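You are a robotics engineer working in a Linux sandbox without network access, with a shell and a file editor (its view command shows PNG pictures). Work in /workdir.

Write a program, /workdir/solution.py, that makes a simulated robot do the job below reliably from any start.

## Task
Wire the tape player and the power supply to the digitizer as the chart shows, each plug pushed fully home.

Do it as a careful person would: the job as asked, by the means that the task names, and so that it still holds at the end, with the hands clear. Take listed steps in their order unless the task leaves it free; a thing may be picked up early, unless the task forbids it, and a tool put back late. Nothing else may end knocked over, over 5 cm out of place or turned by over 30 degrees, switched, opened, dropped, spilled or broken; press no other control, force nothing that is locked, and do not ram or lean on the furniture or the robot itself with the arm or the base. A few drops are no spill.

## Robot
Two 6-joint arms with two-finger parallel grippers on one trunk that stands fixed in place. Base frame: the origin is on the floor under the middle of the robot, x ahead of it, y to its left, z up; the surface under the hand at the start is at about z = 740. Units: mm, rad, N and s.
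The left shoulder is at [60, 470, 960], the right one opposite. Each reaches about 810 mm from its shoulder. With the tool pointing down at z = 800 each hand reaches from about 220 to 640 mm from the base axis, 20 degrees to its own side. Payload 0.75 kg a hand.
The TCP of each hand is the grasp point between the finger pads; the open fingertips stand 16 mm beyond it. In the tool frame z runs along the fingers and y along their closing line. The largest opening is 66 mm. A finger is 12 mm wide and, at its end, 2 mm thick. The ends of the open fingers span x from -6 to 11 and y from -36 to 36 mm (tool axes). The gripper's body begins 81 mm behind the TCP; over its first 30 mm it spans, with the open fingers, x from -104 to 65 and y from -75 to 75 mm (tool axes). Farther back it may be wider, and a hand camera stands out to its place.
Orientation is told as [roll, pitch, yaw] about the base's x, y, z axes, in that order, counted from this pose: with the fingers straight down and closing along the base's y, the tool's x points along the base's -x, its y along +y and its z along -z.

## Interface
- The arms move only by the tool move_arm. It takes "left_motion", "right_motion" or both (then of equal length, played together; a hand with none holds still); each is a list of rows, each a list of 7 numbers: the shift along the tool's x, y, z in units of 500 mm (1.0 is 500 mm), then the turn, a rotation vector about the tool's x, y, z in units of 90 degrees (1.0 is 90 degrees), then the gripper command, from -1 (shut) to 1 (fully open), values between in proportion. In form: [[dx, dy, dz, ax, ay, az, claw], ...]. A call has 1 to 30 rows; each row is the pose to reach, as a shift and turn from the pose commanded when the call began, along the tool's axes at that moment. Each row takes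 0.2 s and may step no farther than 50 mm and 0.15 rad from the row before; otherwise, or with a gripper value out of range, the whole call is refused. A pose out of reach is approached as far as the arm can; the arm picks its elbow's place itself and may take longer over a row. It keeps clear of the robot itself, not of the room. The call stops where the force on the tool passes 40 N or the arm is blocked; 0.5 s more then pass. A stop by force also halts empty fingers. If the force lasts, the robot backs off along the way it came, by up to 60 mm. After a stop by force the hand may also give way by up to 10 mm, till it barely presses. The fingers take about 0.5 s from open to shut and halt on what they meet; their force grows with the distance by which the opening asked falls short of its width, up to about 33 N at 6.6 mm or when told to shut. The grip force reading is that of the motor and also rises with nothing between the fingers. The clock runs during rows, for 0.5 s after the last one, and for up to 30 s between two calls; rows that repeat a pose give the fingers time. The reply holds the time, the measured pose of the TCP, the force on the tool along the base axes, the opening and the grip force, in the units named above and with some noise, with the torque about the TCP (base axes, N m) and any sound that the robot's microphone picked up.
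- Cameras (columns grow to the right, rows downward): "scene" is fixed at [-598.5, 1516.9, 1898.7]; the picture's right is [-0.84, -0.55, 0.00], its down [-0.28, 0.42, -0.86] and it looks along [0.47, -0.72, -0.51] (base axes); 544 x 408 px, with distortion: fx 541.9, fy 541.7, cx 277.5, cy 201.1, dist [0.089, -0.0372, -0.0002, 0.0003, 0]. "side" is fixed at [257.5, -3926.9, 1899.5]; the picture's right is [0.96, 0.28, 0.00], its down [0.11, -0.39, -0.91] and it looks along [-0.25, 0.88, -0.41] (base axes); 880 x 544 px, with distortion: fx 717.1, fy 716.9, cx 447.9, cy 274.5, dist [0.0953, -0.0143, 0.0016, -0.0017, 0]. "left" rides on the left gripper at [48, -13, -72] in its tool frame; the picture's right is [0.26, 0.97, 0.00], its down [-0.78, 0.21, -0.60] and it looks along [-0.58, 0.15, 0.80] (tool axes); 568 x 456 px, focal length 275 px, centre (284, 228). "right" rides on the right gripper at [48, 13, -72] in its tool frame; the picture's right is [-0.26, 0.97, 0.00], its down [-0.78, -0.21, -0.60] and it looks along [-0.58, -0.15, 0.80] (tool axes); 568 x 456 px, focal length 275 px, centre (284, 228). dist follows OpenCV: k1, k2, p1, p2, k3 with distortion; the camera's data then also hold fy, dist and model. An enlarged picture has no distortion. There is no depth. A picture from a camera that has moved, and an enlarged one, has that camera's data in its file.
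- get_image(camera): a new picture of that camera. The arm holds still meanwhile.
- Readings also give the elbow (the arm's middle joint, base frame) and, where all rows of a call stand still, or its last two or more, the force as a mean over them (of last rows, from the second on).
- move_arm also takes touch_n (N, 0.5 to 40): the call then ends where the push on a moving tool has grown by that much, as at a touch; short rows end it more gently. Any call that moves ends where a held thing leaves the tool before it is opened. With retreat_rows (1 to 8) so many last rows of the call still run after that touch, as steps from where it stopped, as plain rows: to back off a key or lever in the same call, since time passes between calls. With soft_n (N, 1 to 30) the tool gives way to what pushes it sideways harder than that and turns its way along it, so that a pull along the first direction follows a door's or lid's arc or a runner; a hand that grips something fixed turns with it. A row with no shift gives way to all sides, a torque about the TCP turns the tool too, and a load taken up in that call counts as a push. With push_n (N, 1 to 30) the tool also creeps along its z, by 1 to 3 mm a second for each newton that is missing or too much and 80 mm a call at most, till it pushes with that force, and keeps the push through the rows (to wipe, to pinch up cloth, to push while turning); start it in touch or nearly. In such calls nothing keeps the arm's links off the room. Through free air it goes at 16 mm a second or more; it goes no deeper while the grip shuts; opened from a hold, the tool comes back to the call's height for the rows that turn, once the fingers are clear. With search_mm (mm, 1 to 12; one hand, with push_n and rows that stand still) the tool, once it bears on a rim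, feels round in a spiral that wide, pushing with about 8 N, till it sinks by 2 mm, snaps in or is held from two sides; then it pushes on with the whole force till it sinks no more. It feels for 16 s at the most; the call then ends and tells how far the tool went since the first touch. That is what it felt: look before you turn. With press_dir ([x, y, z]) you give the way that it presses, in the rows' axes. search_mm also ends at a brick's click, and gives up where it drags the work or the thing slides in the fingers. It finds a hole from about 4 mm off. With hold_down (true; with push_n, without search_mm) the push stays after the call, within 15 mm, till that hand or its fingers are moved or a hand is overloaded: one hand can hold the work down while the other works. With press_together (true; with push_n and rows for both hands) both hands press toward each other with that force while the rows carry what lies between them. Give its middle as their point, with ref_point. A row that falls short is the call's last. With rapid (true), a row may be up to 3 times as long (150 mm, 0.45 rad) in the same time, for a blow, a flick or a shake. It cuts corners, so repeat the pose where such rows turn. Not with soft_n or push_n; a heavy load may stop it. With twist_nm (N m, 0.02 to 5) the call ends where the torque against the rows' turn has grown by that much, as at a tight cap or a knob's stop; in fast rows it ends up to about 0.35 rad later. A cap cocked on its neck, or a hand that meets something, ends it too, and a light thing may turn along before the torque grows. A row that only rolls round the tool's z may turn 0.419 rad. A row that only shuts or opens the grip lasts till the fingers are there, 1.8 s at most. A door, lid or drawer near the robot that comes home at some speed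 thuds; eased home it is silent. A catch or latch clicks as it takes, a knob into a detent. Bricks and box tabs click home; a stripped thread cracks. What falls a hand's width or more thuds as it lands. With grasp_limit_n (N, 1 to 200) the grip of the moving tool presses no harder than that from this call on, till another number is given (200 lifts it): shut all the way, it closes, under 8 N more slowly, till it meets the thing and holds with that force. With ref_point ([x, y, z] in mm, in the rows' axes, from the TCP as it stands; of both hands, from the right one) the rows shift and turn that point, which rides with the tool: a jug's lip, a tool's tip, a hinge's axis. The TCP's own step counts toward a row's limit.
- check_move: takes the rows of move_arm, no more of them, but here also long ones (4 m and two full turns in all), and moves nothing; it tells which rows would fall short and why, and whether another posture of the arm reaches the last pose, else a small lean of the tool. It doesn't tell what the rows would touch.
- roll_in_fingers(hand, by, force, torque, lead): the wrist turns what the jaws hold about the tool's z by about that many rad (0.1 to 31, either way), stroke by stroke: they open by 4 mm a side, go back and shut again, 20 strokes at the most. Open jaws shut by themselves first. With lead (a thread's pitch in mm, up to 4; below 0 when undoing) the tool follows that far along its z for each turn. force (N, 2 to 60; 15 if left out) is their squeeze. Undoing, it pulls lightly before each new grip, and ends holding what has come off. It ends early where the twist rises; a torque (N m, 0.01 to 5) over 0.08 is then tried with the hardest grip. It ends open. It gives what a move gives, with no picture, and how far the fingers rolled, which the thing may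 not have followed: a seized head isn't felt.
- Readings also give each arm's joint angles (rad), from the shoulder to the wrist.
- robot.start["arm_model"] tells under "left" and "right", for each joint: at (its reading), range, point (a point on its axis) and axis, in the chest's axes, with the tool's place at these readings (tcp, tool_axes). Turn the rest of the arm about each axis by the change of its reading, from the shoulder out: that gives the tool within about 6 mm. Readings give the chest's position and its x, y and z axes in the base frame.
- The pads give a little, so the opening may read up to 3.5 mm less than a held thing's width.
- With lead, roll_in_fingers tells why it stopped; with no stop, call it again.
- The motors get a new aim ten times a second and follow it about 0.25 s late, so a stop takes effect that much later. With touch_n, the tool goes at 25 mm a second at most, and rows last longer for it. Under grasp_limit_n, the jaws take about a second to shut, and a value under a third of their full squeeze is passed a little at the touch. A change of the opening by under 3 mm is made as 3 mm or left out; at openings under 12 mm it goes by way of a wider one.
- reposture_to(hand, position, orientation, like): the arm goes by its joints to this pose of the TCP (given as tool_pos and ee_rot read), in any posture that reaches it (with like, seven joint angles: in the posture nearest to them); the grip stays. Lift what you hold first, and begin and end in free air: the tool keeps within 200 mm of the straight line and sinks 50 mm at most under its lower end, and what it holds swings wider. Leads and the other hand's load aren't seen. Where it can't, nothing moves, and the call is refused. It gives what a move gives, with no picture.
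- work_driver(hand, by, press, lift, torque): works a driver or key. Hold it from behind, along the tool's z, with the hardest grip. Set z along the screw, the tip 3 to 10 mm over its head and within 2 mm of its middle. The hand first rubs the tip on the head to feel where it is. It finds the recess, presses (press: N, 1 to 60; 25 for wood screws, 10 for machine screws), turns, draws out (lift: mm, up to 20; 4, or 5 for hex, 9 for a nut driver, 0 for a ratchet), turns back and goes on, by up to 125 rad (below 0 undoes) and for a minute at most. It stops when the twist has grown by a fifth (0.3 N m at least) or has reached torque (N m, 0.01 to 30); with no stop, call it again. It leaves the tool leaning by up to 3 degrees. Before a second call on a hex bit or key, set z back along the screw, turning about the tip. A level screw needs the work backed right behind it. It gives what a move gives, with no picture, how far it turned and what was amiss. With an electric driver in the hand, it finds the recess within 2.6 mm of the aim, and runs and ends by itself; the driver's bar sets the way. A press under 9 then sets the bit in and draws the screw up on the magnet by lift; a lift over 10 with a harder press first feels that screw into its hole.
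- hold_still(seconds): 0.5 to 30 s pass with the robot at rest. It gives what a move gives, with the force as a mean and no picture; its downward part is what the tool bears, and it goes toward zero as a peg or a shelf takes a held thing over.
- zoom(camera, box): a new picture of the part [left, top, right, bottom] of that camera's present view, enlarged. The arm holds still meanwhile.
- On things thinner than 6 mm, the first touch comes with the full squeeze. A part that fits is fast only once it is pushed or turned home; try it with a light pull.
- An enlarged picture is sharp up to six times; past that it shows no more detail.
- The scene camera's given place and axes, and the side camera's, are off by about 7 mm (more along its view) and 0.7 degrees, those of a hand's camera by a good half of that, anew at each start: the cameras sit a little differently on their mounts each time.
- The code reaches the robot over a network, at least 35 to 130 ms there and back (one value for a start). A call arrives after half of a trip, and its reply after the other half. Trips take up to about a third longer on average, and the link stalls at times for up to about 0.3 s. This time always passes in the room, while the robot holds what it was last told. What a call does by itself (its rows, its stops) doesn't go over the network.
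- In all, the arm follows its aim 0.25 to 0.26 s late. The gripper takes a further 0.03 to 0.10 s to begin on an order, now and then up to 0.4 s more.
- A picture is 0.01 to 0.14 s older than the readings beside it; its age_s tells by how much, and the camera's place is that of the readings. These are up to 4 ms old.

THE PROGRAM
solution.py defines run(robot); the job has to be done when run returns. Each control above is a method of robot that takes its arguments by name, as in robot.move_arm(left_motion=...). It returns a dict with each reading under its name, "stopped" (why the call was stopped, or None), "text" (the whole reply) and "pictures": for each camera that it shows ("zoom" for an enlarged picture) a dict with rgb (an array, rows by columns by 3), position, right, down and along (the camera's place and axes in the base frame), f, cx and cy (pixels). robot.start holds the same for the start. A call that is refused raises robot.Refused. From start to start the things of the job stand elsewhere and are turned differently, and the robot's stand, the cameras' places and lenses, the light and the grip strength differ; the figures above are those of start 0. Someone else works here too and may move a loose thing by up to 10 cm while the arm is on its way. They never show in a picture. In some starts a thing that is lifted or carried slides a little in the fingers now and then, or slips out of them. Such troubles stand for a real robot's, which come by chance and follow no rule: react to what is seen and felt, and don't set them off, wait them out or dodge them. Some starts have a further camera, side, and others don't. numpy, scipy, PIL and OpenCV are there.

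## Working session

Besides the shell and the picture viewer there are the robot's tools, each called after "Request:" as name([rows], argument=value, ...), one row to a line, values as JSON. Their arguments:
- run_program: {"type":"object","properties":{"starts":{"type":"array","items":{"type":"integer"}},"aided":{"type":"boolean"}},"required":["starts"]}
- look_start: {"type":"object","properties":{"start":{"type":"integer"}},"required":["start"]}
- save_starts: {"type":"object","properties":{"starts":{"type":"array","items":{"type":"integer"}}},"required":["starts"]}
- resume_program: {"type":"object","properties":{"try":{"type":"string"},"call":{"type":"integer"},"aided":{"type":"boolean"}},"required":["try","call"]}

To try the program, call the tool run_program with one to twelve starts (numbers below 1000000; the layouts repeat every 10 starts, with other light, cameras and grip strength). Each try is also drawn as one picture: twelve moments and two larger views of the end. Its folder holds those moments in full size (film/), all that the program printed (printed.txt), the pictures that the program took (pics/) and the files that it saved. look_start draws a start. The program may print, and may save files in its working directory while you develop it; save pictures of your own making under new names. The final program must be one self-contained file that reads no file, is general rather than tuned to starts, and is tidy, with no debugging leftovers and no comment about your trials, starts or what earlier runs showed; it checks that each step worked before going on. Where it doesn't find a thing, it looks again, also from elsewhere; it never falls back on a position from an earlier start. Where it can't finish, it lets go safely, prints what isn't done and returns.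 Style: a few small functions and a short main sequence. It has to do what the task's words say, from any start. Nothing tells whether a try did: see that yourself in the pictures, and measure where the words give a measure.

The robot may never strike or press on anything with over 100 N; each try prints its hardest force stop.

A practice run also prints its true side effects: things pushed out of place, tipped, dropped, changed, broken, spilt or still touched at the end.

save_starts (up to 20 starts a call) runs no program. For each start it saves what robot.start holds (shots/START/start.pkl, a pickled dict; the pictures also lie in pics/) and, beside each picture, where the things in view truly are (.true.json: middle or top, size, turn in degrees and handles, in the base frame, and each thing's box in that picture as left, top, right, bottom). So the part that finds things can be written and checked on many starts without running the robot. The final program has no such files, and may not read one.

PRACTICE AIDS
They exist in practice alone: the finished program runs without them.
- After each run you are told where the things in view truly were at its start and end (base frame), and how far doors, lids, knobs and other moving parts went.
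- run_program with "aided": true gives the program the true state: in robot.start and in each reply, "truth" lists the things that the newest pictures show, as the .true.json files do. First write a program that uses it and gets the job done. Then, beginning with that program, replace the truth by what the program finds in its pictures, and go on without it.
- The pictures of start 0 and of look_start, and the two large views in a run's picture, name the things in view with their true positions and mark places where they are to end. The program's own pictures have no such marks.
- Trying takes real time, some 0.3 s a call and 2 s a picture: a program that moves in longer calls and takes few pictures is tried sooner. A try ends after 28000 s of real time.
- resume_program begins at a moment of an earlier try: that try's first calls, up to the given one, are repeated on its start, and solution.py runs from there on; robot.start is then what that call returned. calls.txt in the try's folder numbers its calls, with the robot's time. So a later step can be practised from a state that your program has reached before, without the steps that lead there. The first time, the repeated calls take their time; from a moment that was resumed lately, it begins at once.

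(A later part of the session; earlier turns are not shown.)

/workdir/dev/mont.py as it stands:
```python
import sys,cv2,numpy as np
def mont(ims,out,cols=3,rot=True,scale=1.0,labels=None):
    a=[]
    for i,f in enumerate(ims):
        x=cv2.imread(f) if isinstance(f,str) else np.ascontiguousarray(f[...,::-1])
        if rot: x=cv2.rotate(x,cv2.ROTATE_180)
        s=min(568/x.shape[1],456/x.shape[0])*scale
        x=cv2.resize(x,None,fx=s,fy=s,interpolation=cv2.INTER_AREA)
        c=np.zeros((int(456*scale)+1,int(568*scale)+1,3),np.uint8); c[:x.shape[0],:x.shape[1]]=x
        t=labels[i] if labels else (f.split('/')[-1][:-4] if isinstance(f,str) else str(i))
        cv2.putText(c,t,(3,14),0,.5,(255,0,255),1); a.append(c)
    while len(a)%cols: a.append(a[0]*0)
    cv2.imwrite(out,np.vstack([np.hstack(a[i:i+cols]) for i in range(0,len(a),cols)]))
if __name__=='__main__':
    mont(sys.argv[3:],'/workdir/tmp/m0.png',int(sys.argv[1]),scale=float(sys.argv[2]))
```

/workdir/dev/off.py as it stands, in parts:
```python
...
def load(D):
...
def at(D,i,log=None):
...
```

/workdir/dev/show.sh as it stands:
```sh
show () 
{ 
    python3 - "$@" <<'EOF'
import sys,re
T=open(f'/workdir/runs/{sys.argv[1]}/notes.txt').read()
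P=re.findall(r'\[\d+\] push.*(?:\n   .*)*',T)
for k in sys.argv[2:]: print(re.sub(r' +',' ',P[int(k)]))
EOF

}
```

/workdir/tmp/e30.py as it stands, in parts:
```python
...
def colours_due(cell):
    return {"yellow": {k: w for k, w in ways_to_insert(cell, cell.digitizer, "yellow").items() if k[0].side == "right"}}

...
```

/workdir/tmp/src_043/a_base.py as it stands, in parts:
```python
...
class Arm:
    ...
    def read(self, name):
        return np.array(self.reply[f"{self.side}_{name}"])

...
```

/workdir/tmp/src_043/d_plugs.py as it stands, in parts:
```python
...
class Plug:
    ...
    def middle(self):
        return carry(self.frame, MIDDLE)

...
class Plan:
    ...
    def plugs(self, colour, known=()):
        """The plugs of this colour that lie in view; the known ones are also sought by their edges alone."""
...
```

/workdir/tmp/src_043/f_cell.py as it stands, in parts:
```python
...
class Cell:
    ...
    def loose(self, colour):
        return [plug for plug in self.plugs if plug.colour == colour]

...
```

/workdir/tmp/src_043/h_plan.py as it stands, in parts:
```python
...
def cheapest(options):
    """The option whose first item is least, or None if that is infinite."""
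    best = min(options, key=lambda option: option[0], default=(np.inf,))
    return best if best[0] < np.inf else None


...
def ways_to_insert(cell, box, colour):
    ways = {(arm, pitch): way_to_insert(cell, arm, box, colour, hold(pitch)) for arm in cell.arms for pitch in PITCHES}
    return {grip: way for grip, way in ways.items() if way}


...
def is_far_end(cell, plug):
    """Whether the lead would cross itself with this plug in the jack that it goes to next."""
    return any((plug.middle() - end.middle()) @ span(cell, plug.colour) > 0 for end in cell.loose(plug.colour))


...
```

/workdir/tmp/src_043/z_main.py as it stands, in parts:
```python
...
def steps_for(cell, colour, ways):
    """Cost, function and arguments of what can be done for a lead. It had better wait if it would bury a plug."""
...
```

```bash
cd /workdir && source dev/show.sh; for r in 043_start51 043_start56 043_start62 042_start41 042_start46 042_start98 042_start52; do echo $r; show $r 0 | tail -7 | cut -c1-120; done; echo; grep -A22 "TRIAL (5, 0, 0, 0)" runs/044_start108/notes.txt | tr -s ' ' | head -18 | cut -c1-150
```

```text
043_start51
 F10.0 [ 0. -0.5] d9.3 e[0.1 0.2] R20 
 F11.0 [ 0. -0.5] d9.4 e[0.2 0.1] R20 
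 F12.0 [ 0. -0.5] d9.8 e[-0. 0.2] R21 
 F13.0 [ 0. -0.5] d10.6 e[-0.3 0.1] R20 SEEN [ 9.6 -0.2 0.2] ang [ 0.5 -0.3] box [ 1.1 0.4 -0.2] 
 F13.0 [ 0. -0.5] d10.7 e[-0.1 -0.4] R20 SEEN [10. -0.2 0.1] ang [ 0.8 -0.1] box [ 1.9 0.8 -0.5] 
 F12.0 [ 0.1 -3. ] d10.4 e[0.1 0.2] R21 
 F13.0 [ 0.1 -3. ] d13.8 e[0.1 0.3] R16
043_start56
 F10.3 [ 0. -1.5] d8.6 e[0.1 0.5] R25 
 F11.3 [ 0. -1.3] d8.7 e[0.2 0.4] R26 
 F12.3 [ 0. -1.2] d9.0 e[0.4 0.2] R25 
 F13.3 [ 0.1 -1.2] d10.0 e[ 0.2 -0.3] R25 SEEN [ 9.4 -0.3 0. ] ang [0.9 0.1] box [ 1. 1. -0.7] 
 F13.3 [ 0.3 -1.2] d11.2 e[-0.1 -0.3] R13 SEEN [ 9.4 -0. -0.2] ang [ 1.1 -0.4] box [ 3.3 1.2 -1.1] 
 F12.3 [ 0.6 -3.7] d11.2 e[-0.1 0.3] R22 SEEN [11.4 -0.4 -0. ] ang [ 0.3 -0.2] box [ 2.5 1.8 -1.2] 
 F12.3 [ 0.6 -3.7] d13.6 e[0.2 0. ] R21
043_start62
 F12.0 [ 0. -3.1] d10.1 e[ 0.2 -0.2] R14 
 F13.0 [ 0. -3.1] d11.2 e[-0.2 -0.2] R13 SEEN [10.1 -0.1 -0.1] ang [ 0.4 -0.3] box [ 2.2 1.1 -0.6] 
 F12.0 [ 0. -5.6] d11.3 e[0.2 0.4] R12 SEEN [10.9 -0.1 -0. ] ang [0.2 0.5] box [ 2.4 1.1 -0.6] 
 F12.0 [ 0. -5.6] d11.2 e[0. 0.3] R12 
 F13.0 [ 0. -5.6] d11.8 e[0. 0.2] R14 SEEN [12. -0.1 0. ] ang [0.2 1. ] box [ 2.4 1.1 -0.7] 
 F13.0 [ 0. -5.6] d12.6 e[0.2 0.5] R13 
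 F13.0 [ 0. -5.6] d14.0 e[-0. 0.4] R14
042_start41
 F10.0 [-0.1 -0.9] d9.7 e[-0.2 -0.5] R20 
 F11.0 [-0.1 -1.1] d10.8 e[-0.6 -0.5] R15 SEEN [ 9.5 -0.1 0. ] ang [ 0.2 -1.2] box [ 1. 0.7 -0.4] 
 F11.0 [-0.1 -1.4] d9.6 e[ 0.3 -0.7] R22 
 F11.3 [-0.1 -1.8] d10.0 e[-0. -0.5] R22 
 F11.3 [-0.1 -2. ] d10.1 e[-0.1 -0.4] R18 
 F12.3 [-0.1 -2.2] d10.4 e[-0.2 -0.5] R18 SEEN [ 9.8 -0.2 -0.1] ang [ 0.4 -1.2] box [ 1.6 1.1 -0.5] 
 F11.3 [-0.1 -4.7] d13.3 e[ 0.5 -0.6] R17
042_start46
 F12.0 [ 0. -2.4] d9.9 e[ 0.5 -0.2] R25 
 F13.0 [ 0.2 -2.4] d10.0 e[ 0.5 -0.1] R25 
 F14.0 [ 0.4 -2.4] d10.0 e[ 0.4 -0. ] R23 SEEN [10.5 -0.3 -0.6] ang [0.8 0.1] box [ 0.2 -0.1 -0.6] 
 F14.0 [ 0.5 -2.4] d11.4 e[ 0.3 -0.4] R25 SEEN [10.4 -0.2 -0.7] ang [ 0.9 -0.7] box [ 1.1 0.1 -0.6] 
 F14.0 [ 0.7 -2.5] d10.5 e[ 0.2 -0.4] R26 
 F14.3 [ 0.7 -2.5] d13.0 e[ 0.2 -0.4] R20 SEEN [12.8 -0.1 -0.1] ang [ 0.3 -0.7] box [ 1.1 -0. -0.6] 
 F14.3 [ 0.7 -2.6] d14.5 e[ 0.1 -0.1] R24
042_start98
 F10.0 [ 0.2 -2.5] d9.7 e[ 0.1 -0.4] R12 
 F10.0 [ 0.2 -2.5] d9.7 e[ 0.1 -0.4] R14 
 F11.0 [ 0.2 -2.5] d9.9 e[-0.1 -0.4] R14 
 F12.0 [ 0.2 -2.5] d10.1 e[-0.3 -0.4] R14 SEEN [ 9.6 -0.2 0.2] ang [ 0.3 -0.3] box [ 2. 1. -0.5] 
 F12.0 [ 0.2 -2.5] d9.6 e[0.1 0. ] R14 
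 F13.0 [ 0.2 -2.5] d9.8 e[ 0.1 -0. ] R14 
 F14.0 [ 0.2 -2.5] d14.3 e[0.1 0. ] R14
042_start52
 F10.0 [ 0.5 -5.5] d11.7 e[0.2 0.6] R11 
 F11.0 [ 0.5 -5.5] d11.7 e[0.2 0.7] R13 
 F12.0 [ 0.5 -5.5] d11.8 e[-0.1 0.8] R14 
 F13.0 [ 0.5 -5.5] d11.8 e[-0.1 0.9] R16 
 F14.0 [ 0.5 -5.5] d11.8 e[-0.1 0.9] R17 
 F15.0 [ 0.5 -5.5] d12.1 e[-0.5 0.9] R17 
 F16.0 [ 0.3 -5.5] d19.8 e[-0.1 -0. ] R12

[248] TRIAL (5, 0, 0, 0) False 14.0 8.61 6.72 
 F4.0 [ 0. -0.2] d7.5 e[-0.1 -0.4] R[ 4.8 7. -4.9] 
 F6.0 [ 0. -4.7] d8.0 e[-0.2 -0.1] R[ 8. -0.6 -8.5] SEEN [ 8. -0.1 -0.1] ang [ 0.1 -0.6] box [ 0. 0.2 -0.1] 
 F6.0 [ 0. -5.2] d8.5 e[0.1 0.3] R[ 7.8 9.7 -7.6] 
 F6.0 [ 0. -5.2] d8.5 e[-0.1 0.8] R[ 7.2 14.1 -8.7] 
 F8.0 [ 0. -5.2] d8.5 e[-0.1 0.9] R[10.9 3.8 -4.6] 
 F9.0 [ 0. -5.2] d8.5 e[-0. 1.1] R[11.2 -4.2 -9.2] 
 F10.0 [ 0. -5.2] d8.7 e[-0. 1.8] R[12.2 4.7 -8.7] 
 F11.0 [ 0. -5.2] d8.7 e[-0. 1.8] R[13.9 4.1 -9.7] 
 F12.0 [ 0. -5.2] d8.7 e[-0. 1.8] R[14.2 9. -9.9] 
 F13.0 [ 0. -5.2] d8.7 e[-0. 1.9] R[16.1 4.3 -9.9] 
 F14.0 [ 0. -5.2] d9.2 e[-0.1 2.1] R[16.5 8.6 -8.5] SEEN [ 8.6 -0.3 -1.1] ang [-0.3 0.2] box [ 0.6 0.4 -0.1] 
 F14.0 [ 0. -5.2] d12.9 e[-1.1 -0.4] R[ 13.6 -15.2 1. ] SEEN [ 7.7 -0.1 -0.4] ang [2.1 1. ] box [ 5.5 1.9 -1.2]
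[250] tip [ 7.9 -0. 0.1] 30 0.88 [ 0. -0.1 -0. -0. ]
[252] tip [-0.3 0.5 0.7] 26 0.87 [ 0.2 -0. -0.1 0.1]
[253] tip [-0.4 0.6 0.8] 28 0.93 [ 0.1 -0. -0.1 0. ]
[257] tip [-3.5 0.2 0.3] 27 0.96 [ 0.4 -0.1 -0.2 -0.1]
[259] tip [ 2.1 -0. 0. ] 27 0.87 [-0.3 0.2 -0. 0.1]
```

```bash
cd /workdir && for d in $(grep -l "BACK" runs/*/notes.txt); do echo $d; grep "TAP\|BACK\|stopped\|reentry\|heard" $d | tr -s ' ' | sed 's/from .* hand/hand/; s/hand \[[^]]*\]//' | cut -c1-110 | head -14; done | head -100
```

```text
runs/041_start18/notes.txt
[114] TAP 4 False False  seen True [10.5 -0.1 -0.2] box [15.7 -2.1 -2.7]
[116] BACK [-15.8 1.4] seen True [-6.7 7.2 8.7] box [-1.6 -0.8 -0.1 0.6]
[126] TAP 1 False False  seen True [9.7 0.1 0.1] box [16.9 1.4 -2.6]
[128] BACK [-20. -0.7] seen True [-9.9 5.5 8.8] box [-3.3 -1.8 -0.1 0.3]
[141] TAP 0 False False  seen True [10.1 0. 0. ] box [10.1 2.3 -2. ]
[143] BACK [-19.9 -1.7] seen True [-10.5 4.8 9.6] box [-3. -1.5 0.1 0.6]
[150] TAP 3 False False  seen True [ 8.1 -0.5 -0.1] box [16.4 -5.3 2.7]
[152] BACK [-20.2 2.5] seen True [ 7.9 -0.5 -0.3] box [-10.3 -1.6 -0.2 2.4]
[154] BACK [-20.1 4.7] seen True [ 7.7 -0.8 -0.4] box [-17.1 1.6 0.4 2.6]
[162] no reentry
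runs/041_start28/notes.txt
[120] TAP 4 False False  seen True [9.9 0.4 0.1] box [15.6 -2.5 -2.2]
[122] BACK [-15.6 1.9] seen True [-8.8 7.2 7.5] box [-1. -0.7 -0.2 0.4]
[132] TAP 2 False False  seen True [ 9.3 0.4 -0. ] box [18.6 -5.3 -1.6]
[134] BACK [-20.3 4.3] seen True [-12.3 10. 3.9] box [-1.8 -1.4 -0.2 0.7]
[147] heard snap
[148] TAP 0 True False  seen True [14.1 0.7 -0.1] box [ 3.9 1. -0.8]
[150] BACK [-20.3 4.4] seen True [11.7 -0.1 0. ] box [-9.9 -0.1 -0.3 2.3]
[152] BACK [-20.1 7.2] seen True [11.7 0.1 -0.1] box [-11.7 -0.2 0.3 2.1]
[160] no reentry
runs/041_start38/notes.txt
[116] TAP 2 False False  seen True [ 9.2 -0.1 -0.2] box [14.8 -0.4 -2.7]
[118] BACK [-14.8 -0.2] seen True [-9.2 4.3 8.6] box [-0.6 -0.1 0.1 0.2]
[128] TAP 3 False False  seen True [ 7.3 -0.3 -0.1] box [ 9.1 -1.9 -0.9]
[130] BACK [-20.1 1. ] seen True [-16.2 4.7 5.7] box [ 0.1 -0.3 0. 0.1]
[140] TAP 1 False False  seen True [9.2 0.3 0.1] box [14.9 2.8 -2.9]
[142] BACK [-19.9 -1.9] seen True [-11.7 3.9 6.4] box [-3.2 -1.5 0.2 0.9]
[158] TAP 0 False False  seen True [10.3 -0.1 0.1] box [ 7.7 2.4 -1.2]
[160] BACK [-19.8 -2.5] seen True [-10.7 1.4 8.6] box [-1.3 -0.2 0.2 -0.3]
[171] heard snap
[172] TAP 4 True False  seen True [13.3 -0. 0. ] box [ 7.6 -0.2 -0.3]
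[174] BACK [-19.9 -2.4] seen True [12.3 -0. -0. ] box [-11.5 -4.5 -1.1 2.9]
[176] BACK [-20.1 0.2] seen True [11.3 -0.1 0. ] box [-10.5 -2.2 0.1 2.7]
[181] heard pop
[191] TAP 2 False False  seen True [ 0.2 0.7 -1.8] box [23.9 -1.4 -0.4]
runs/041_start58/notes.txt
[130] TAP 4 False False  seen True [10.7 0.1 -0.2] box [13.8 0.4 -2.5]
[132] BACK [-13.8 -1. ] seen True [-4.9 5.3 8. ] box [-1.6 -1.1 -0.1 0.5]
[142] TAP 2 False False  seen True [ 9.3 -0.1 0.2] box [19.4 -2.6 -2.1]
[144] BACK [-20.1 0.8] seen True [-10.4 5.1 7.8] box [-1.9 -1.5 -0.3 -0.3]
[156] TAP 0 False False  seen True [ 9.6 0.1 -0.1] box [10.4 1.7 -2. ]
[158] BACK [-20.1 -0.2] seen True [-11.8 4.9 8.9] box [-0.4 -0.6 -0.2 0.1]
[169] TAP 1 False False  seen True [10.2 0.1 -0.1] box [15.1 1.6 -1.4]
[171] BACK [-20. -1.1] seen True [-10.3 3.5 7.8] box [-2.5 -1.8 -0.3 0.7]
[181] TAP 3 False False  seen True [ 7.1 -0.2 -0.1] box [16.6 -2.4 0.1]
[183] BACK [-20.2 0.5] seen True [-14.6 3.1 6.1] box [-0.4 -0.3 0. -0.3]
[195] TAP 4 False False  seen True [10.7 -0.1 -0.3] box [12.4 0.6 -1.4]
[197] BACK [-20.1 -0.2] seen False [-11.2 4.3 7.4] box [ 0. -0. 0. -0.]
[199] BACK [-20.1 -0.2] seen False [-33.6 8.3 15.9] box [ 0. -0. 0. -0.]
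[207] no reentry
runs/041_start68/notes.txt
[118] heard snap
[119] TAP 0 True False  seen True [14. -0.1 -0.1] box [ 0.4 0.2 -0. ]
[122] heard pop
[140] TAP 3 False False  seen True [ 3.6 1.7 -0.4] box [17.9 -3.9 -0.1]
[142] BACK [-16.9 3.6] seen True [-18.3 6. -1.4] box [ 1.8 -0.2 -1. -1.1]
[153] TAP 1 False False  seen True [ 7.6 -0.1 -0. ] box [16.2 -0.6 -2.3]
[155] BACK [-20.2 1.4] seen True [-14. 6.3 8.8] box [-1.3 -1. -0.1 0.4]
[165] TAP 4 False False  seen True [10. -0. -0.1] box [12.5 1.9 -1.7]
[167] BACK [-20.1 0. ] seen True [-9.8 5.8 7.6] box [-1.6 -0.5 -1. 0.5]
[179] TAP 2 False False  seen True [ 9.1 -0. -0.2] box [11.3 1.7 -1.4]
[181] BACK [-20. -0.9] seen True [-10.9 7.7 9.2] box [-3.4 -2.9 -1.2 1. ]
[195] TAP 0 False False  seen True [8.8 0.1 0.1] box [ 8.3 2.5 -1.4]
[197] BACK [-20. -1.2] seen True [-11.1 5.1 8.2] box [-3. -2.1 -0.3 0.9]
[207] TAP 3 False False  seen True [ 7.8 -0.2 -0.1] box [ 5.3 -5.7 1.6]
runs/041_start8/notes.txt
[121] TAP 0 False False  seen True [ 8.3 -0.2 0.3] box [ 0.7 0.4 -0.3]
[137] TAP 1 False False  seen True [ 9.4 -0.1 0.1] box [21.1 0.1 -3.2]
[139] BACK [-19.9 -1.5] seen True [-10.5 6.4 8.8] box [-3.6 -2.4 -0.7 0.5]
[150] TAP 4 False False  seen True [ 9.7 -0.2 0.1] box [12.5 -1.7 -1.9]
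[152] BACK [-20.1 1.1] seen False [-14.1 3.4 2.4] box [-0. 0. 0. -0.]
[154] BACK [-20.1 1.1] seen False [-37.1 10.1 11. ] box [-0. 0. 0. -0.]
[162] no reentry
runs/041_start88/notes.txt
[116] TAP 2 False False  seen True [10.3 -0.1 -0.1] box [13.8 -3.3 -1.4]
[118] BACK [-13.8 3. ] seen True [10. -0.2 -0.2] box [-12. -1.3 -0.9 1.7]
[135] TAP 0 False False  seen True [10. 0. -0.] box [11. -0.2 -1.8]
[137] BACK [-11.2 4.7] seen True [-4.6 5.5 -0.8] box [ 0.4 -0.2 -0.2 -0.3]
[145] TAP 1 False False  seen True [ 9.2 -0.1 -0. ] box [19.5 -1.7 -2.6]
[147] BACK [-20.2 3.2] seen True [-13.3 7.6 5.3] box [-1.6 -1.3 -0.2 -0.2]
[155] TAP 4 False False  seen True [10.2 -0.1 -0.2] box [ 7.8 1.2 -0.9]
[157] BACK [-20.2 2.3] seen True [-8.9 8.5 7.6] box [-4.8 -2. -1.3 0.7]
[174] TAP 3 False False  seen True [ 9.5 -0.1 -0.1] box [ 4.7 -1.7 0.1]
[176] BACK [-20.3 4.6] seen True [-13.2 8.4 6.2] box [ 0.1 -0.5 0.1 0. ]
[184] TAP 2 False False  seen True [ 8.9 -0.1 -0.2] box [11.7 2.7 -1.8]
[186] BACK [-20.2 1.8] seen True [-11.6 6.8 6.1] box [-1.9 -0.9 -0.8 0.4]
[199] TAP 0 False False  seen True [10.4 0. -0.1] box [ 8.3 2. -1.7]
[201] BACK [-20.2 0.7] seen True [-13.3 4.2 7.4] box [-0.2 0.5 -0.2 0.1]
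```

```bash
cd /workdir && for s in 65 62 53; do echo == $s; python3 dev/nn.py runs/043_start$s | grep -i "black\|pow b" | sed 's/gap\[pow b\]-[0-9.]*q0.[0-9]*/g/g' | cut -c1-330; done
```

```text
== 65
[390] JOB black [ 268 -123 748] right 24 digitizer |[395] pick 32.01 -20.0 0.0| |[407] descended 3.87 [ 1.8 -1.4 2.5]| find roll0 -15.1 -1.7 3.3 STEADYl(-0,-1,3;F22) 4.2 5.3 6.6 7.3 8.3 8.6 SNAP P15:14.3+ 12.5(-0,-1)
[592] JOB black [552 63 748] left 42 False |[594] pick 32.01 0.0 0.0| |[599] laying down [316.7 -88.7 748.8] -39.48| |[600] RESYNC [-91.1 7. 0.4 -7.9 25.5 2.8]|
[629] JOB black [365 -50 755 ] right 24 power supply |[631] TROUBLE the black plug does not lie as it did|
[636] PULL black [365 -51 754] right [352 -70 748] 24 [-74 40 0 ] |[645] descended 3.74 [1.5 1.5 2.4]| |[646] pinch 0.4| |[646] TROUBLE the fingers missed the black lead|
[649] JOB black [365 -47 753] right 24 power supply |[651] pick 24.0 0.0 -0.45| |[655] TROUBLE the fingers shut to 13.3 mm on the black plug|
[664] JOB red [640 285 748] left 24 tape player find roll10 -15.0 -1.0(-0,3) -3.2(-0,-2) -2.7 2.3 4.3 4.4 h0.6 6.1 8.2 h0.5 9.0 h0.6 9.0 h0.6 9.5 P17:9.6- h0.6 9.7 |[720] jab 20.0 [9.7 0.6 0.2] [ 0.3 -0.8]| SNAP 13.0 |[726] RESYNC [ 5. 72.7 -27.7 -6.4 16.9 4.7]| g g g
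[755] PULL black [365 -77 752] right [ 353 -102 748] 24 [-37 132 0 ] |[762] descended 3.2 [0.3 0.3 2.2]| |[763] !! move_arm stopped in row 1 (right hand): the force on the tool passed | |[763] TROUBLE stopped in row 1 (right hand): the force on the tool passed its limit|
[766] JOB black [363 -74 752] right 24 power supply |[769] RESYNC [ 1. -8.4 -0.6 -3. 4. 1.3]| |[771] TROUBLE the black plug does not lie as it did|
[775] JOB black [362 -76 753] right 24 power supply |[778] pick 39.4 0.0 -0.46| h0.4 |[792] !! move_arm stopped in row 15 (right hand): the force on the tool passed| |[792] laying down [ 277.8 -226.6 748.8] -104.67| |[793] RESYNC [ 1.9 -9.8 -4.3 -0.7 3.2 -0.6]| |[798] TROUBLE stopped in row 15 (right hand): the force on the tool
[801] JOB black [ 290 -200 751] right 24 power supply |[803] pick 24.0 0.0 0.18| find roll0 -12.7 -3.9 2.9 4.6 5.4 h0.6 5.8 6.3 6.0 h0.6 6.6 SNAP P13:10.8+ h0.6 10.7 |[853] gap: box unclear 37 0.32| find(308,0.89,0.6,d=2,-21) gap[tap r]1.0 gap[tap w]0.9 gap[tap y]3.2 |[861] AGAIN yellow tape player left| gap[tap y]3.0 12.0 12.9 
== 62
[357] JOB black [ 242 -276 745] right 33 digitizer |[361] pick 32.01 -10.0 0.0| find roll0 -11.3 -2.6 3.3 STEADYl(1,-3,4;F20) 4.6 5.2 7.0 7.7 SNAP P13:12.3+ 11.8
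[530] JOB red [636 294 745] left 33 tape player |[538] descended 3.38 [ 2.2 -1.2 2.1]| find roll0 -12.8 -4.8 -3.2(1,-2) -2.4(-0,3) -2.6 2.5 4.0 5.0 5.8 6.9 7.9 8.5 P16:8.5- 8.5 |[590] jab 20.0 [ 8.5 -0.1 0.3] [0.1 0.1]| SNAP 12.1 g g g
[659] PULL black [532 -7 745] right [463 -41 745] 24 [-69 31 0 ] |[668] pinch 2.0| |[676] pulled 2.0|
[684] JOB black [459 -23 745] right 24 power supply find roll0 -12.9 -2.9 h0.6 3.9 h0.6 4.0 h0.6 5.5 6.2 7.0 SNAP P13:10.8+ 11.3 gap[tap r]1.7 gap[tap w]1.0 gap[tap y]1.7 gap[dig y]0.0 gap[dig w]1.1 gap[dig r]-0.4 gap[dig b]-0.6 gap[pow b]-0.8
== 53
[85] JOB black [461 188 749] left 42 digitizer find roll-10 -12.2 -3.5 3.1 STEADYr(2,-0,4;F28) 3.9 4.6 5.2 6.6 SNAP P6:8.9+ 8.5
[439] JOB black [ 288 -146 749] right 24 power supply |[443] TROUBLE the black plug does not lie as it did|
[592] JOB red [664 287 749] left 42 tape player find roll0 -13.2 -3.8 3.5 5.4 7.0 8.2 8.6 10.9 SNAP P8:12.2+ 11.5 g g |[648] gap: box unclear 80 0.61| find
[707] PULL black [227 130 749] left [237 89 749] 24 [ 79 -118 0 ] |[717] descended 1.97 [ 0.9 -1.3 1.2]| |[718] pinch 0.0| |[718] TROUBLE the fingers missed the black lead| g g |[730] gap: box unclear 79 0.61| find
[788] PULL black [278 106 749] right [277 68 749] 24 [ 20 -117 0 ] |[799] descended 2.8 [1.3 0.5 1.8]| |[800] pinch 1.5| |[810] pulled 1.5|
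[817] JOB black [214 -0 749] left 42 power supply find roll-10 -13.4 -3.3 3.2 4.4 STEADYr(8,2,8;F26) 5.1 6.9 SNAP P14:7.8+ 6.9 gap[tap r]0.3 |[866] gap: box unclear 35 0.49| |[867] RESYNC [ 2. 65.1 -17. -0.2 7.1 0.9]| find gap[tap w]1.2 gap[tap y]1.6 gap[dig y]0.7 |[879] gap: box unclear 69 0.67| find gap[dig w]1.6 gap[dig r]-0.
```

View /workdir/runs/043_start65/film.png

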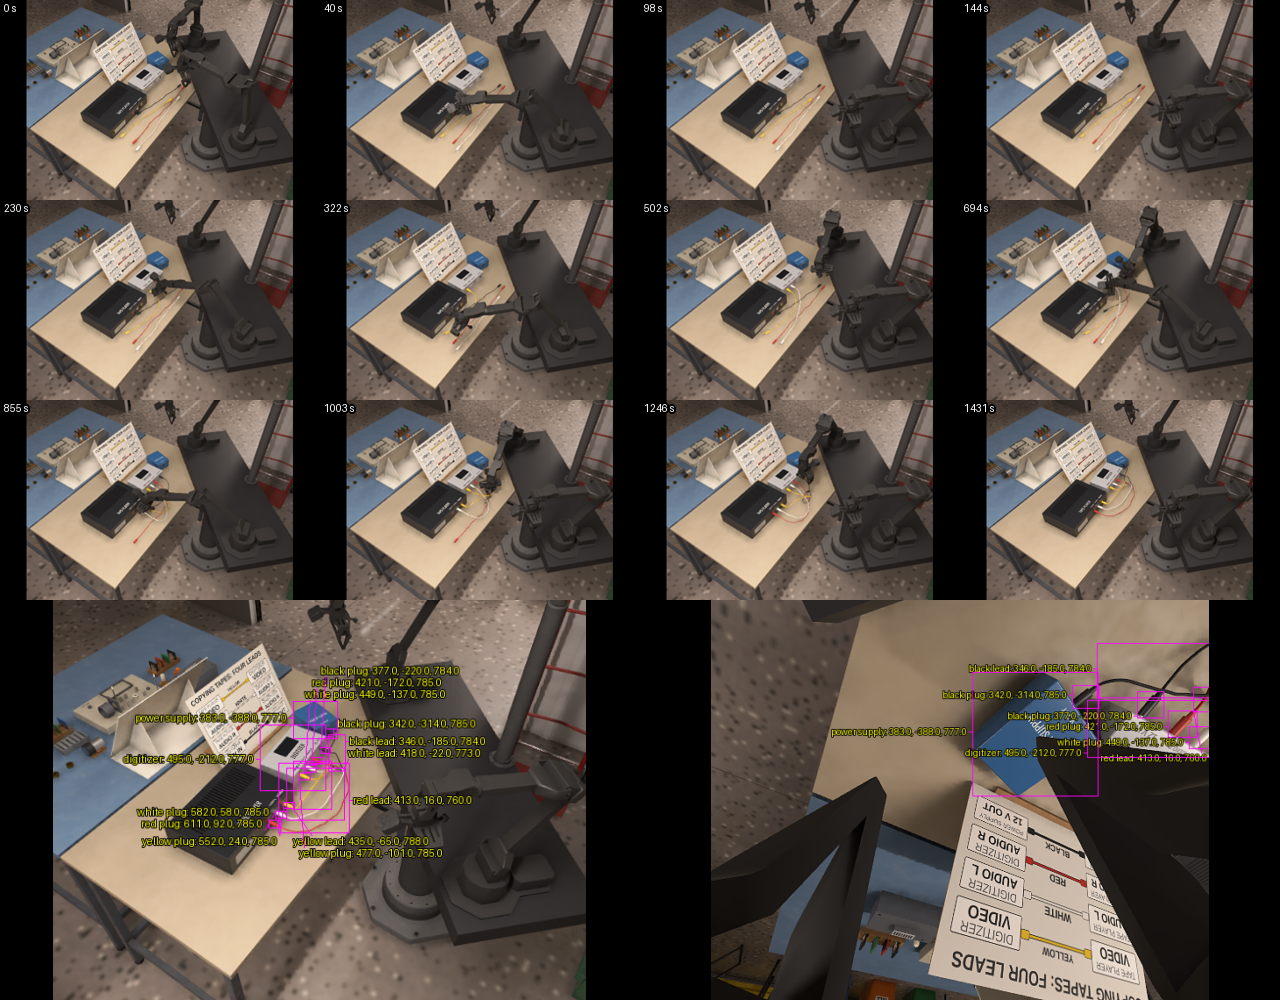

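```bash
cd /workdir && cat > tmp/t40.py <<'EOF'
exec(open('/workdir/dev/off.py').read())
for D in sorted(glob.glob('/workdir/runs/043_*')):
    T=open(D+'/notes.txt').read(); i=int(re.search(r'\[(\d+)\] STEP',T)[1])
    log=pickle.load(open(D+'/log.pkl','rb')); cell,_=at(D,i+1,log)
    due=colours_due(cell); out=D.split('start')[1]+' due '+''.join(c[0] for c in due)+' | '
    for colour in 'black','yellow':
        ways=ways_to_insert(cell,cell.digitizer,colour)
        for p in cell.loose(colour):
            S=[s for s in steps_for(cell,colour,ways) if s[2][0] is p]
            w=cheapest(s for s in S if s[1] is wire); pl=cheapest(s for s in S if s[1] is pull_clear)
            out+=f"{colour[0]}{p.middle()[:2].round().astype(int)}{'far' if is_far_end(cell,p) else ''}{' cov' if p.covered else ' cr' if p.crowded else ''} "+(f"W{w[0]:.0f}{w[2][1].side[0]}{'' if w[2][3] is not None else 'h'} " if w else '')+f"P{pl[0]:.0f}; "
    print(out, len(cell.plugs))
EOF
python3 tmp/t40.py
```

```text
108 due ywrb | b[ 263 -320]far W27r P38; b[512 -28] cov W21r P16; y[ 328 -322] W8r P24; y[573  23]far W24r P38;  8
50 due ywrb | b[422  57] W9r P25; b[ 447 -327]far W23r P39; y[383 -68] W8l P24; y[437 353]far W23l P38;  8
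51 due ywrb | b[ 330 -279]far W22r P39; b[433  68] W8r P25; y[457 219]far W25l P38; y[ 361 -174] W8r P24;  8
53 due ywrb | b[462 189] W8l P22; b[ 289 -152]far W20r P36; y[363  87] cov W20l P14; y[724 273]far W22l P36;  8
54 due ywrb | b[ 244 -176]far W23r P38; b[576  14] P16; y[358 -35] cr W11l P23; y[662 256]far W23l P37;  8
56 due ywrb | b[455 141] W13r P24; b[ 424 -240]far W21r P38; y[ 411 -121] cr W9r P24; y[410 296]far W22l P38;  8
59 due ywrb | b[ 391 -309]far W22r P38; b[457  71] W9r P24; y[439 391]far W23l P38; y[389 -29] W8l P24;  8
62 due ywrb | b[ 242 -277] W17r P31; y[530 107]far W21l P36; y[ 247 -211] W7r P22;  7
63 due ywrb | b[462 189] W8l P22; b[ 289 -152]far W20r P36; y[363  87] cov W20l P14; y[724 273]far W22l P36;  8
64 due ywrb | b[ 244 -176]far W23r P38; b[577  14] W11r P24; y[358 -34] cr W11l P23; y[660 256]far W23l P37;  8
65 due ywrb | b[ 269 -123] W14r P28; y[720 235]far W25l P36; y[365   2] cr W11l P22;  7
67 due ywrb | b[425  73] cr W9r P24; b[ 372 -307]far W21r P38; y[495  15] W10l P24; y[451 437]far W23l P38;  8
```

```bash
cd /workdir && python3 - <<'EOF'
import pickle
log=pickle.load(open('runs/043_start65/log.pkl','rb'))
for t in log[-10][2].get('truth') or log[-12][2].get('truth'): print(t)
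n=0
for e in log[-40:]:
    print(e[0],[t['name'] for t in e[2].get('truth') or []][:3], end='; ')
EOF
ls dev; cat dev/boxes.py
```

```text
{'name': 'yellow lead', 'centre': [435.0, -65.0, 788.0], 'corners': [[370.0, -143.0, 792.0], [533.0, 39.0, 785.0], [530.0, 42.0, 784.0], [369.0, -141.0, 796.0]], 'top_z': 799.0}
{'name': 'yellow plug', 'centre': [552.0, 24.0, 785.0], 'size': [13.0, 13.0, 52.0], 'yaw': -130.0, 'tilt': 90, 'foot_top_z': [777.0, 793.0]}
{'name': 'yellow plug', 'centre': [477.0, -101.0, 785.0], 'size': [13.0, 13.0, 52.0], 'yaw': -130.0, 'tilt': 90, 'foot_top_z': [777.0, 793.0]}
{'name': 'white lead', 'centre': [418.0, -22.0, 773.0], 'corners': [[431.0, -122.0, 784.0], [564.0, 74.0, 785.0], [528.0, 84.0, 781.0], [331.0, -113.0, 776.0]], 'top_z': 785.0}
{'name': 'white plug', 'centre': [582.0, 58.0, 785.0], 'size': [13.0, 13.0, 52.0], 'yaw': -129.0, 'tilt': 90, 'foot_top_z': [777.0, 792.0]}
{'name': 'white plug', 'centre': [449.0, -137.0, 785.0], 'size': [13.0, 13.0, 52.0], 'yaw': 59.0, 'tilt': 91, 'foot_top_z': [778.0, 792.0]}
{'name': 'red lead', 'centre': [413.0, 16.0, 760.0], 'corners': [[402.0, -157.0, 785.0], [593.0, 108.0, 785.0], [529.0, 132.0, 769.0], [323.0, -106.0, 767.0]], 'top_z': 785.0}
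{'name': 'red plug', 'centre': [611.0, 92.0, 785.0], 'size': [13.0, 13.0, 52.0], 'yaw': -127.0, 'tilt': 90, 'foot_top_z': [778.0, 792.0]}
{'name': 'red plug', 'centre': [421.0, -172.0, 785.0], 'size': [13.0, 13.0, 52.0], 'yaw': -131.0, 'tilt': 90, 'foot_top_z': [777.0, 793.0]}
{'name': 'black lead', 'centre': [346.0, -185.0, 784.0], 'corners': [[332.0, -295.0, 785.0], [366.0, -130.0, 785.0], [322.0, -123.0, 761.0], [332.0, -295.0, 785.0]], 'top_z': 802.0}
{'name': 'black plug', 'centre': [342.0, -314.0, 785.0], 'size': [13.0, 13.0, 48.0], 'yaw': -152.0, 'tilt': 90, 'foot_top_z': [777.0, 793.0]}
{'name': 'black plug', 'centre': [377.0, -220.0, 784.0], 'size': [13.0, 13.0, 48.0], 'yaw': -133.0, 'tilt': 93, 'foot_top_z': [774.0, 794.0]}
{'name': 'digitizer', 'centre': [495.0, -212.0, 777.0], 'size': [240.0, 140.0, 75.0], 'yaw': -129.0, 'tilt': 0, 'foot_top_z': [740.0, 815.0]}
{'name': 'power supply', 'centre': [383.0, -388.0, 777.0], 'size': [110.0, 140.0, 75.0], 'yaw': -151.0, 'tilt': 0, 'foot_top_z': [740.0, 815.0]}
{'name': 'wiring chart', 'centre': [651.0, -392.0, 882.0], 'size': [420.0, 162.0, 284.0], 'yaw': -134.0, 'tilt': 0, 'foot_top_z': [740.0, 1024.0]}
{'name': 'tape player', 'centre': [735.0, 25.0, 785.0], 'size': [360.0, 250.0, 90.0], 'yaw': -131.0, 'tilt': 0, 'foot_top_z': [740.0, 830.0]}
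move_arm ['yellow lead', 'yellow plug', 'yellow plug']; move_arm ['yellow lead', 'yellow plug', 'yellow plug']; move_arm ['yellow lead', 'yellow plug', 'yellow plug']; zoom ['yellow lead', 'yellow plug', 'yellow plug']; zoom ['yellow lead', 'yellow plug', 'yellow plug']; move_arm ['yellow lead', 'yellow plug', 'yellow plug']; move_arm ['yellow lead', 'yellow plug', 'yellow plug']; move_arm ['yellow lead', 'yellow plug', 'yellow plug']; move_arm ['yellow lead', 'yellow plug', 'yellow plug']; move_arm ['yellow lead', 'yellow plug', 'yellow plug']; zoom ['yellow lead', 'yellow plug', 'yellow plug']; move_arm ['yellow lead', 'yellow plug', 'yellow plug']; zoom ['yellow lead', 'yellow plug', 'yellow plug']; move_arm ['yellow lead', 'yellow plug', 'yellow plug']; zoom ['yellow lead', 'yellow plug', 'yellow plug']; move_arm ['yellow lead', 'yellow plug', 'yellow plug']; move_arm ['yellow lead', 'yellow plug', 'yellow plug']; move_arm ['yellow lead', 'yellow plug', 'yellow plug']; move_arm ['yellow lead', 'yellow plug', 'yellow plug']; reposture_to ['yellow lead', 'yellow plug', 'yellow plug']; move_arm ['yellow lead', 'yellow plug', 'yellow plug']; zoom ['yellow lead', 'yellow plug', 'yellow plug']; move_arm ['yellow lead', 'yellow plug', 'yellow plug']; zoom ['yellow lead', 'yellow plug', 'yellow plug']; move_arm ['yellow lead', 'yellow plug', 'yellow plug']; zoom ['yellow lead', 'yellow plug', 'yellow plug']; move_arm ['yellow lead', 'yellow plug', 'yellow plug']; zoom ['yellow lead', 'yellow plug', 'yellow plug']; move_arm ['yellow lead', 'yellow plug', 'yellow plug']; zoom ['yellow lead', 'yellow plug', 'yellow plug']; move_arm ['yellow lead', 'yellow plug', 'yellow plug']; zoom ['yellow lead', 'yellow plug', 'yellow plug']; move_arm ['yellow lead', 'yellow plug', 'yellow plug'];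 zoom ['yellow lead', 'yellow plug', 'yellow plug']; move_arm ['yellow lead', 'yellow plug', 'yellow plug']; zoom ['yellow lead', 'yellow plug', 'yellow plug']; move_arm ['yellow lead', 'yellow plug', 'yellow plug']; zoom ['yellow lead', 'yellow plug', 'yellow plug']; move_arm ['yellow lead', 'yellow plug', 'yellow plug']; reposture_to ['yellow lead', 'yellow plug', 'yellow plug']; ang.py
ang2.py
band.py
base0.py
boxes.py
build.sh
bx1.py
cal1.py
cal2.py
carve.py
det1.py
ed.py
fitarm.py
fits.py
hook.py
idq.py
ins.py
lag.py
lay.py
mont.py
moves.py
nn.py
off.py
pl1.py
planv.py
plot.py
pushes.py
reach.py
rect.py
resume.py
sfm.py
short.py
show.sh
st2.py
st3.py
st4.py
stiff.py
strokes.py
t1.py
trace.py
x1.py
x2.py
x3.py
x4.py
x5.py
"boxes.py RUNDIRS : true moves of the boxes by call (aided runs)"
import sys,pickle,numpy as np
for D in sys.argv[1:]:
    log=pickle.load(open(D+'/log.pkl','rb')); last={}; first={}; out=[]
    for i,e in enumerate(log):
        for t in e[2].get('truth') or []:
            n=t['name']
            if n in('digitizer','tape player','power supply','wiring chart'):
                s=np.r_[t['centre'][:2],t['yaw']]; first.setdefault(n,s)
                if n in last and np.abs(s-last[n][0]).max()>2.5: out.append(f"{n[:3]}[{last[n][1]}-{i}]{(s-last[n][0]).astype(int).tolist()}".replace(' ',''))
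                if n not in last or np.abs(s-last[n][0]).max()>2.5: last[n]=[s,i]
                last[n][1]=i
    print(D[5:],' '.join(out),'| net',{n[:3]:(last[n][0]-first[n]).astype(int).tolist() for n in last if np.abs(last[n][0]-first[n]).max()})
```

```bash
cd /workdir && cat > dev/seat.py <<'EOF'
"seat.py RUNPREFIX: true gaps at the end (aided runs) beside the last measured ones"
import sys,pickle,glob,re,numpy as np
J={'tape player':(250,{'red':-30,'white':-75,'yellow':-120}),'digitizer':(140,{'yellow':75,'white':30,'red':-15,'black':-80}),'power supply':(140,{'black':0})}
for D in sorted(glob.glob(f'runs/{sys.argv[1]}_*')):
    log=pickle.load(open(D+'/log.pkl','rb')); T=open(D+'/notes.txt').read(); box={}; plugs=[]
    for e in log[-60:]:
        for t in e[2].get('truth') or []:
            if t['name'] in J: box[t['name']]=t
            if t['name'].endswith('plug'): plugs.append(t)
    out=D.split('start')[1]
    for n,(d,js) in J.items():
        if n not in box: continue
        a=np.radians(box[n]['yaw']+90); x=np.array([np.cos(a),np.sin(a)]); y=np.array([-x[1],x[0]]); f=np.array(box[n]['centre'][:2])-d/2*x
        for c,u in js.items():
            P=[p for p in plugs if p['name'].startswith(c) and np.linalg.norm(p['centre'][:2]-(f+u*y))<30]
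            m=re.findall(rf'gap {n} {c} \S+ \S+ \S+ \S+ \[ ?(\S+)',T)
            out+=f" {n[0]}{c[0]} "+(f"{-(P[-1]['centre'][:2]-f)@x-(14.35 if c=='black' else 12):4.1f}" if P else '  --')+(f"/{-float(m[-1]):4.1f}" if m else '/  --')
    print(out)
EOF
python3 dev/seat.py 043; python3 dev/seat.py 034
```

```text
108 tr   --/  -- tw   --/  -- ty   --/  -- dy -0.2/ 4.9 dw -0.4/  -- dr -0.6/  -- db  1.0/ 4.5 pb   --/  --
50 tr  0.6/ 0.2 tw  0.1/ 0.1 ty  0.7/ 0.6 dy -0.3/ 0.3 dw  0.5/ 1.6 dr  0.3/ 0.9 db  0.1/-0.4 pb -0.1/-0.3
51 tr  0.5/ 0.2 tw  0.7/ 0.4 ty -0.1/ 0.5 dy  0.9/ 0.3 dw  0.9/ 0.1 dr  1.0/ 0.5 db  0.0/-0.6 pb -0.7/-0.2
53 tr  0.1/ 0.3 tw -0.6/ 1.2 ty -0.7/ 1.6 dy -0.6/ 0.7 dw  1.2/ 1.6 dr  0.2/-0.2 db  0.7/-0.2 pb  0.6/ 0.1
54 tr  0.0/ 0.4 tw -0.6/ 1.0 ty -0.5/ 1.1 dy  0.1/-0.3 dw  0.2/-0.1 dr  0.3/-0.5 db  0.5/-0.5 pb -0.1/-0.3
56 tr  0.1/ 0.8 tw -0.3/ 0.6 ty  0.3/ 0.5 dy  0.6/ 1.4 dw  1.2/ 1.8 dr  1.0/ 0.3 db  1.3/ 0.2 pb  0.2/-0.6
59 tr  0.5/ 0.5 tw  0.7/ 1.4 ty -1.1/ 0.3 dy  1.6/ 1.2 dw  0.1/-0.0 dr  0.5/ 0.6 db -0.1/-0.3 pb  1.7/ 0.7
62 tr -0.1/ 1.7 tw -1.2/ 1.0 ty -0.0/ 1.7 dy -0.0/ 0.0 dw  0.3/ 1.1 dr -0.1/-0.4 db -0.1/-0.6 pb -0.1/-0.8
63 tr  0.1/ 5.1 tw  0.0/ 0.9 ty -0.9/ 2.5 dy  0.4/ 0.6 dw  0.2/ 0.3 dr -0.7/-0.4 db  0.1/-0.1 pb  0.1/-0.9
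64 tr  1.4/ 1.9 tw  0.8/ 1.4 ty  0.2/ 1.2 dy -0.0/-0.2 dw  0.2/ 0.3 dr -0.2/-0.5 db  0.6/-0.6 pb  0.0/-0.2
65 tr  0.5/ 1.0 tw  0.1/ 0.9 ty  0.5/ 3.0 dy  1.8/ 0.5 dw  0.9/ 0.5 dr  0.7/-0.6 db  2.3/ 1.8 pb  0.2/-0.5
67 tr -0.4/ 0.2 tw  0.2/ 0.6 ty -0.1/ 0.4 dy  0.7/ 0.8 dw  0.5/ 0.6 dr  0.3/-0.1 db  3.1/ 1.8 pb  0.7/-0.6
20 tr  0.6/ 0.3 tw  1.1/ 0.8 ty  0.7/ 0.2 dy  1.5/ 0.9 dw  2.0/ 1.3 dr  0.6/-0.1 db  1.5/ 1.3 pb -0.1/-0.2
21 tr  0.5/ 0.3 tw  0.7/ 0.6 ty -0.1/ 0.4 dy  0.4/ 0.1 dw  0.0/ 0.7 dr -0.4/-0.2 db  0.5/-0.6 pb -0.7/-0.2
22 tr -0.2/ 0.9 tw -0.5/ 0.9 ty -0.8/ 1.0 dy  0.4/ 0.5 dw  0.2/ 0.1 dr -0.1/-0.2 db  1.5/-0.5 pb -0.1/-0.1
23 tr  0.1/ 0.7 tw  0.0/ 0.9 ty -0.9/ 3.0 dy  0.2/ 0.6 dw  0.6/ 0.3 dr  0.3/-0.3 db  1.4/ 1.2 pb  1.9/ 4.8
24 tr  0.0/ 0.8 tw -0.6/ 0.4 ty  0.2/ 0.9 dy  0.1/ 0.0 dw  0.8/ 0.9 dr -0.2/-0.2 db -0.1/-0.4 pb -0.1/ 0.0
25 tr  0.2/ 0.9 tw  0.2/ 2.1 ty  0.2/ 1.5 dy -0.2/ 0.4 dw  0.3/ 0.3 dr  1.5/ 1.4 db  0.7/ 0.0 pb  0.6/-0.2
26 tr  0.1/ 0.1 tw  0.7/ 0.4 ty  0.3/ 0.5 dy  0.2/ 0.2 dw  0.1/ 0.5 dr  0.8/-0.1 db  2.5/ 1.5 pb -0.3/-0.3
27 tr -0.4/ 0.1 tw -0.8/ 0.7 ty -0.1/ 0.8 dy  1.5/ 1.6 dw  1.9/ 1.6 dr  0.5/-0.1 db  2.1/ 1.2 pb  1.7/ 1.0
28 tr -0.5/ 0.2 tw  0.7/ 0.2 ty  1.2/ 0.5 dy -0.7/ 0.2 dw -0.0/ 0.3 dr -0.2/-0.3 db  0.4/-0.4 pb  0.5/-0.3
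29 tr  0.5/ 0.3 tw -0.3/ 0.8 ty -0.1/ 0.6 dy  0.7/ 0.8 dw  0.5/ 1.1 dr  1.3/ 1.1 db -0.9/-0.4 pb -0.3/-0.6
```

```bash
cd /workdir && cat > tmp/t41.py <<'EOF'
import sys,glob,re,numpy as np
for D in sorted(glob.glob('runs/043_*')):
    T=open(D+'/notes.txt').read(); out=D.split('start')[1]; last={}
    for blk in re.split(r'(?=\[\d+\] (?:JOB|AGAIN))',T)[1:]:
        h=blk.split('\n')[0]; c=re.search('red|white|yellow|black',h)[0]; b=re.search('tape player|digitizer|power supply',h)
        tips=re.findall(r'\] tip \[ ?(\S+)',blk)
        if b and tips: last[b[0],c]=(float(tips[-1])-(9.5 if c=='black' else 14.2), 'S' if 'snap' in blk else 'n', 'j' if 'jab' in blk else '')
    for (n,c),(t,s,j) in sorted(last.items()):
        m=re.findall(rf'gap {n} {c} \S+ \S+ \S+ \S+ \[ ?(\S+)',T)
        out+=f" {n[0]}{c[0]}{s}{j or ' '}{-t:4.1f}/"+(f"{-float(m[-1]):4.1f}" if m else '  --')
    print(out)
EOF
python3 tmp/t41.py; source dev/show.sh; show 043_start67 0 | tail -5; python3 dev/nn.py runs/043_start67 70 150
```

```text
108 dbn  0.6/ 4.5 drS  0.2/  -- dwS  0.6/  -- dyS  0.7/ 4.9
50 dbS -0.8/-0.4 drS  1.8/ 0.9 dwS  1.4/ 1.6 dyS  0.6/ 0.3 pbn -0.5/-0.3 trS  1.1/ 0.2 twn  0.6/ 0.1 tyS  0.2/ 0.6
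51 dbS -0.1/-0.6 drS  1.0/ 0.5 dwS  0.8/ 0.1 dyS -0.0/ 0.3 pbS -0.4/-0.2 trS  0.3/ 0.2 twS  0.3/ 0.4 tyS  0.5/ 0.5
53 dbS  1.0/-0.2 drS -0.3/-0.2 dwS  1.7/ 1.6 dySj-0.2/ 0.7 pbS  2.6/ 0.1 trS  2.7/ 0.3 twS -0.0/ 1.2 tySj-0.0/ 1.6
54 dbn -1.7/-0.5 drS -1.1/-0.5 dwS -0.4/-0.1 dyS -0.3/-0.3 pbS -0.2/-0.3 trSj 1.1/ 0.4 twS  0.7/ 1.0 tySj 0.4/ 1.1
56 dbS -0.1/ 0.2 drS  0.3/ 0.3 dwS  2.1/ 1.8 dyS  0.5/ 1.4 pbS -0.5/-0.6 trS  1.3/ 0.8 twn  0.1/ 0.6 tyS  0.2/ 0.5
59 dbS -1.3/-0.3 drS  1.2/ 0.6 dwS  0.2/-0.0 dyS  1.9/ 1.2 pbS  4.2/ 0.7 trS  1.3/ 0.5 twS  2.3/ 1.4 tyS  0.2/ 0.3
62 dbS -2.3/-0.6 drS -0.9/-0.4 dwSj 1.1/ 1.1 dyS -0.0/ 0.0 pbS -1.8/-0.8 trSj 2.1/ 1.7 twSj-0.0/ 1.0 tySj 0.9/ 1.7
63 dbS  2.0/-0.1 drS -1.9/-0.4 dwSj 1.2/ 0.3 dySj 0.5/ 0.6 pbS -1.7/-0.9 trSj 2.0/ 5.1 twSj 0.3/ 0.9 tyn  0.3/ 2.5
64 dbS -3.4/-0.6 drS -1.1/-0.5 dwS  0.1/ 0.3 dyS -0.6/-0.2 pbS -1.7/-0.2 trS  1.8/ 1.9 twSj 1.4/ 1.4 tySj 0.2/ 1.2
65 dbS -3.0/ 1.8 drS -0.0/-0.6 dwS -0.1/ 0.5 dySj-0.3/ 0.5 pbS -1.2/-0.5 trSj 1.2/ 1.0 twSj 2.9/ 0.9 tyn  0.1/ 3.0
67 dbn -0.3/ 1.8 drS -0.5/-0.1 dwS  0.1/ 0.6 dyS -0.3/ 0.8 pbn -0.0/-0.6 trS  0.3/ 0.2 twS  1.9/ 0.6 tyS  0.2/ 0.4
 F11.7 [0. 1.5] d7.3 e[ 0. -0.2] R21 
 F12.9 [0. 1.5] d7.4 e[ 0. -0.1] R22 SEEN [ 7.9 -0.2 -0.8] ang [0.2 0.4] box [0.3 0.2 0.1] 
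 F12.9 [0. 1.5] d8.1 e[0.1 0.1] R24 
 F14.2 [0. 1.5] d8.5 e[ 0. -0.1] R20 
 F15.4 [0. 1.5] d9.6 e[ 0.3 -0.4] R21 SEEN [ 9.4 -0.3 -1. ] ang [ 0.3 -0.8] box [0.5 0.1 0.1]
[75] JOB black [424 72 744] right 24 digitizer find roll0 -14.5 -1.5(-0,-1) -3.1 2.3 4.0 STEADYl(1,-3,2;F26) 5.3 6.6 7.9 9.4 P15:9.3+ 9.8
[145] JOB yellow [494 14 744] left 24 digitizer |[149] pick 24.0 20.0 0.0|
cpu 67 s, 193 pictures
```

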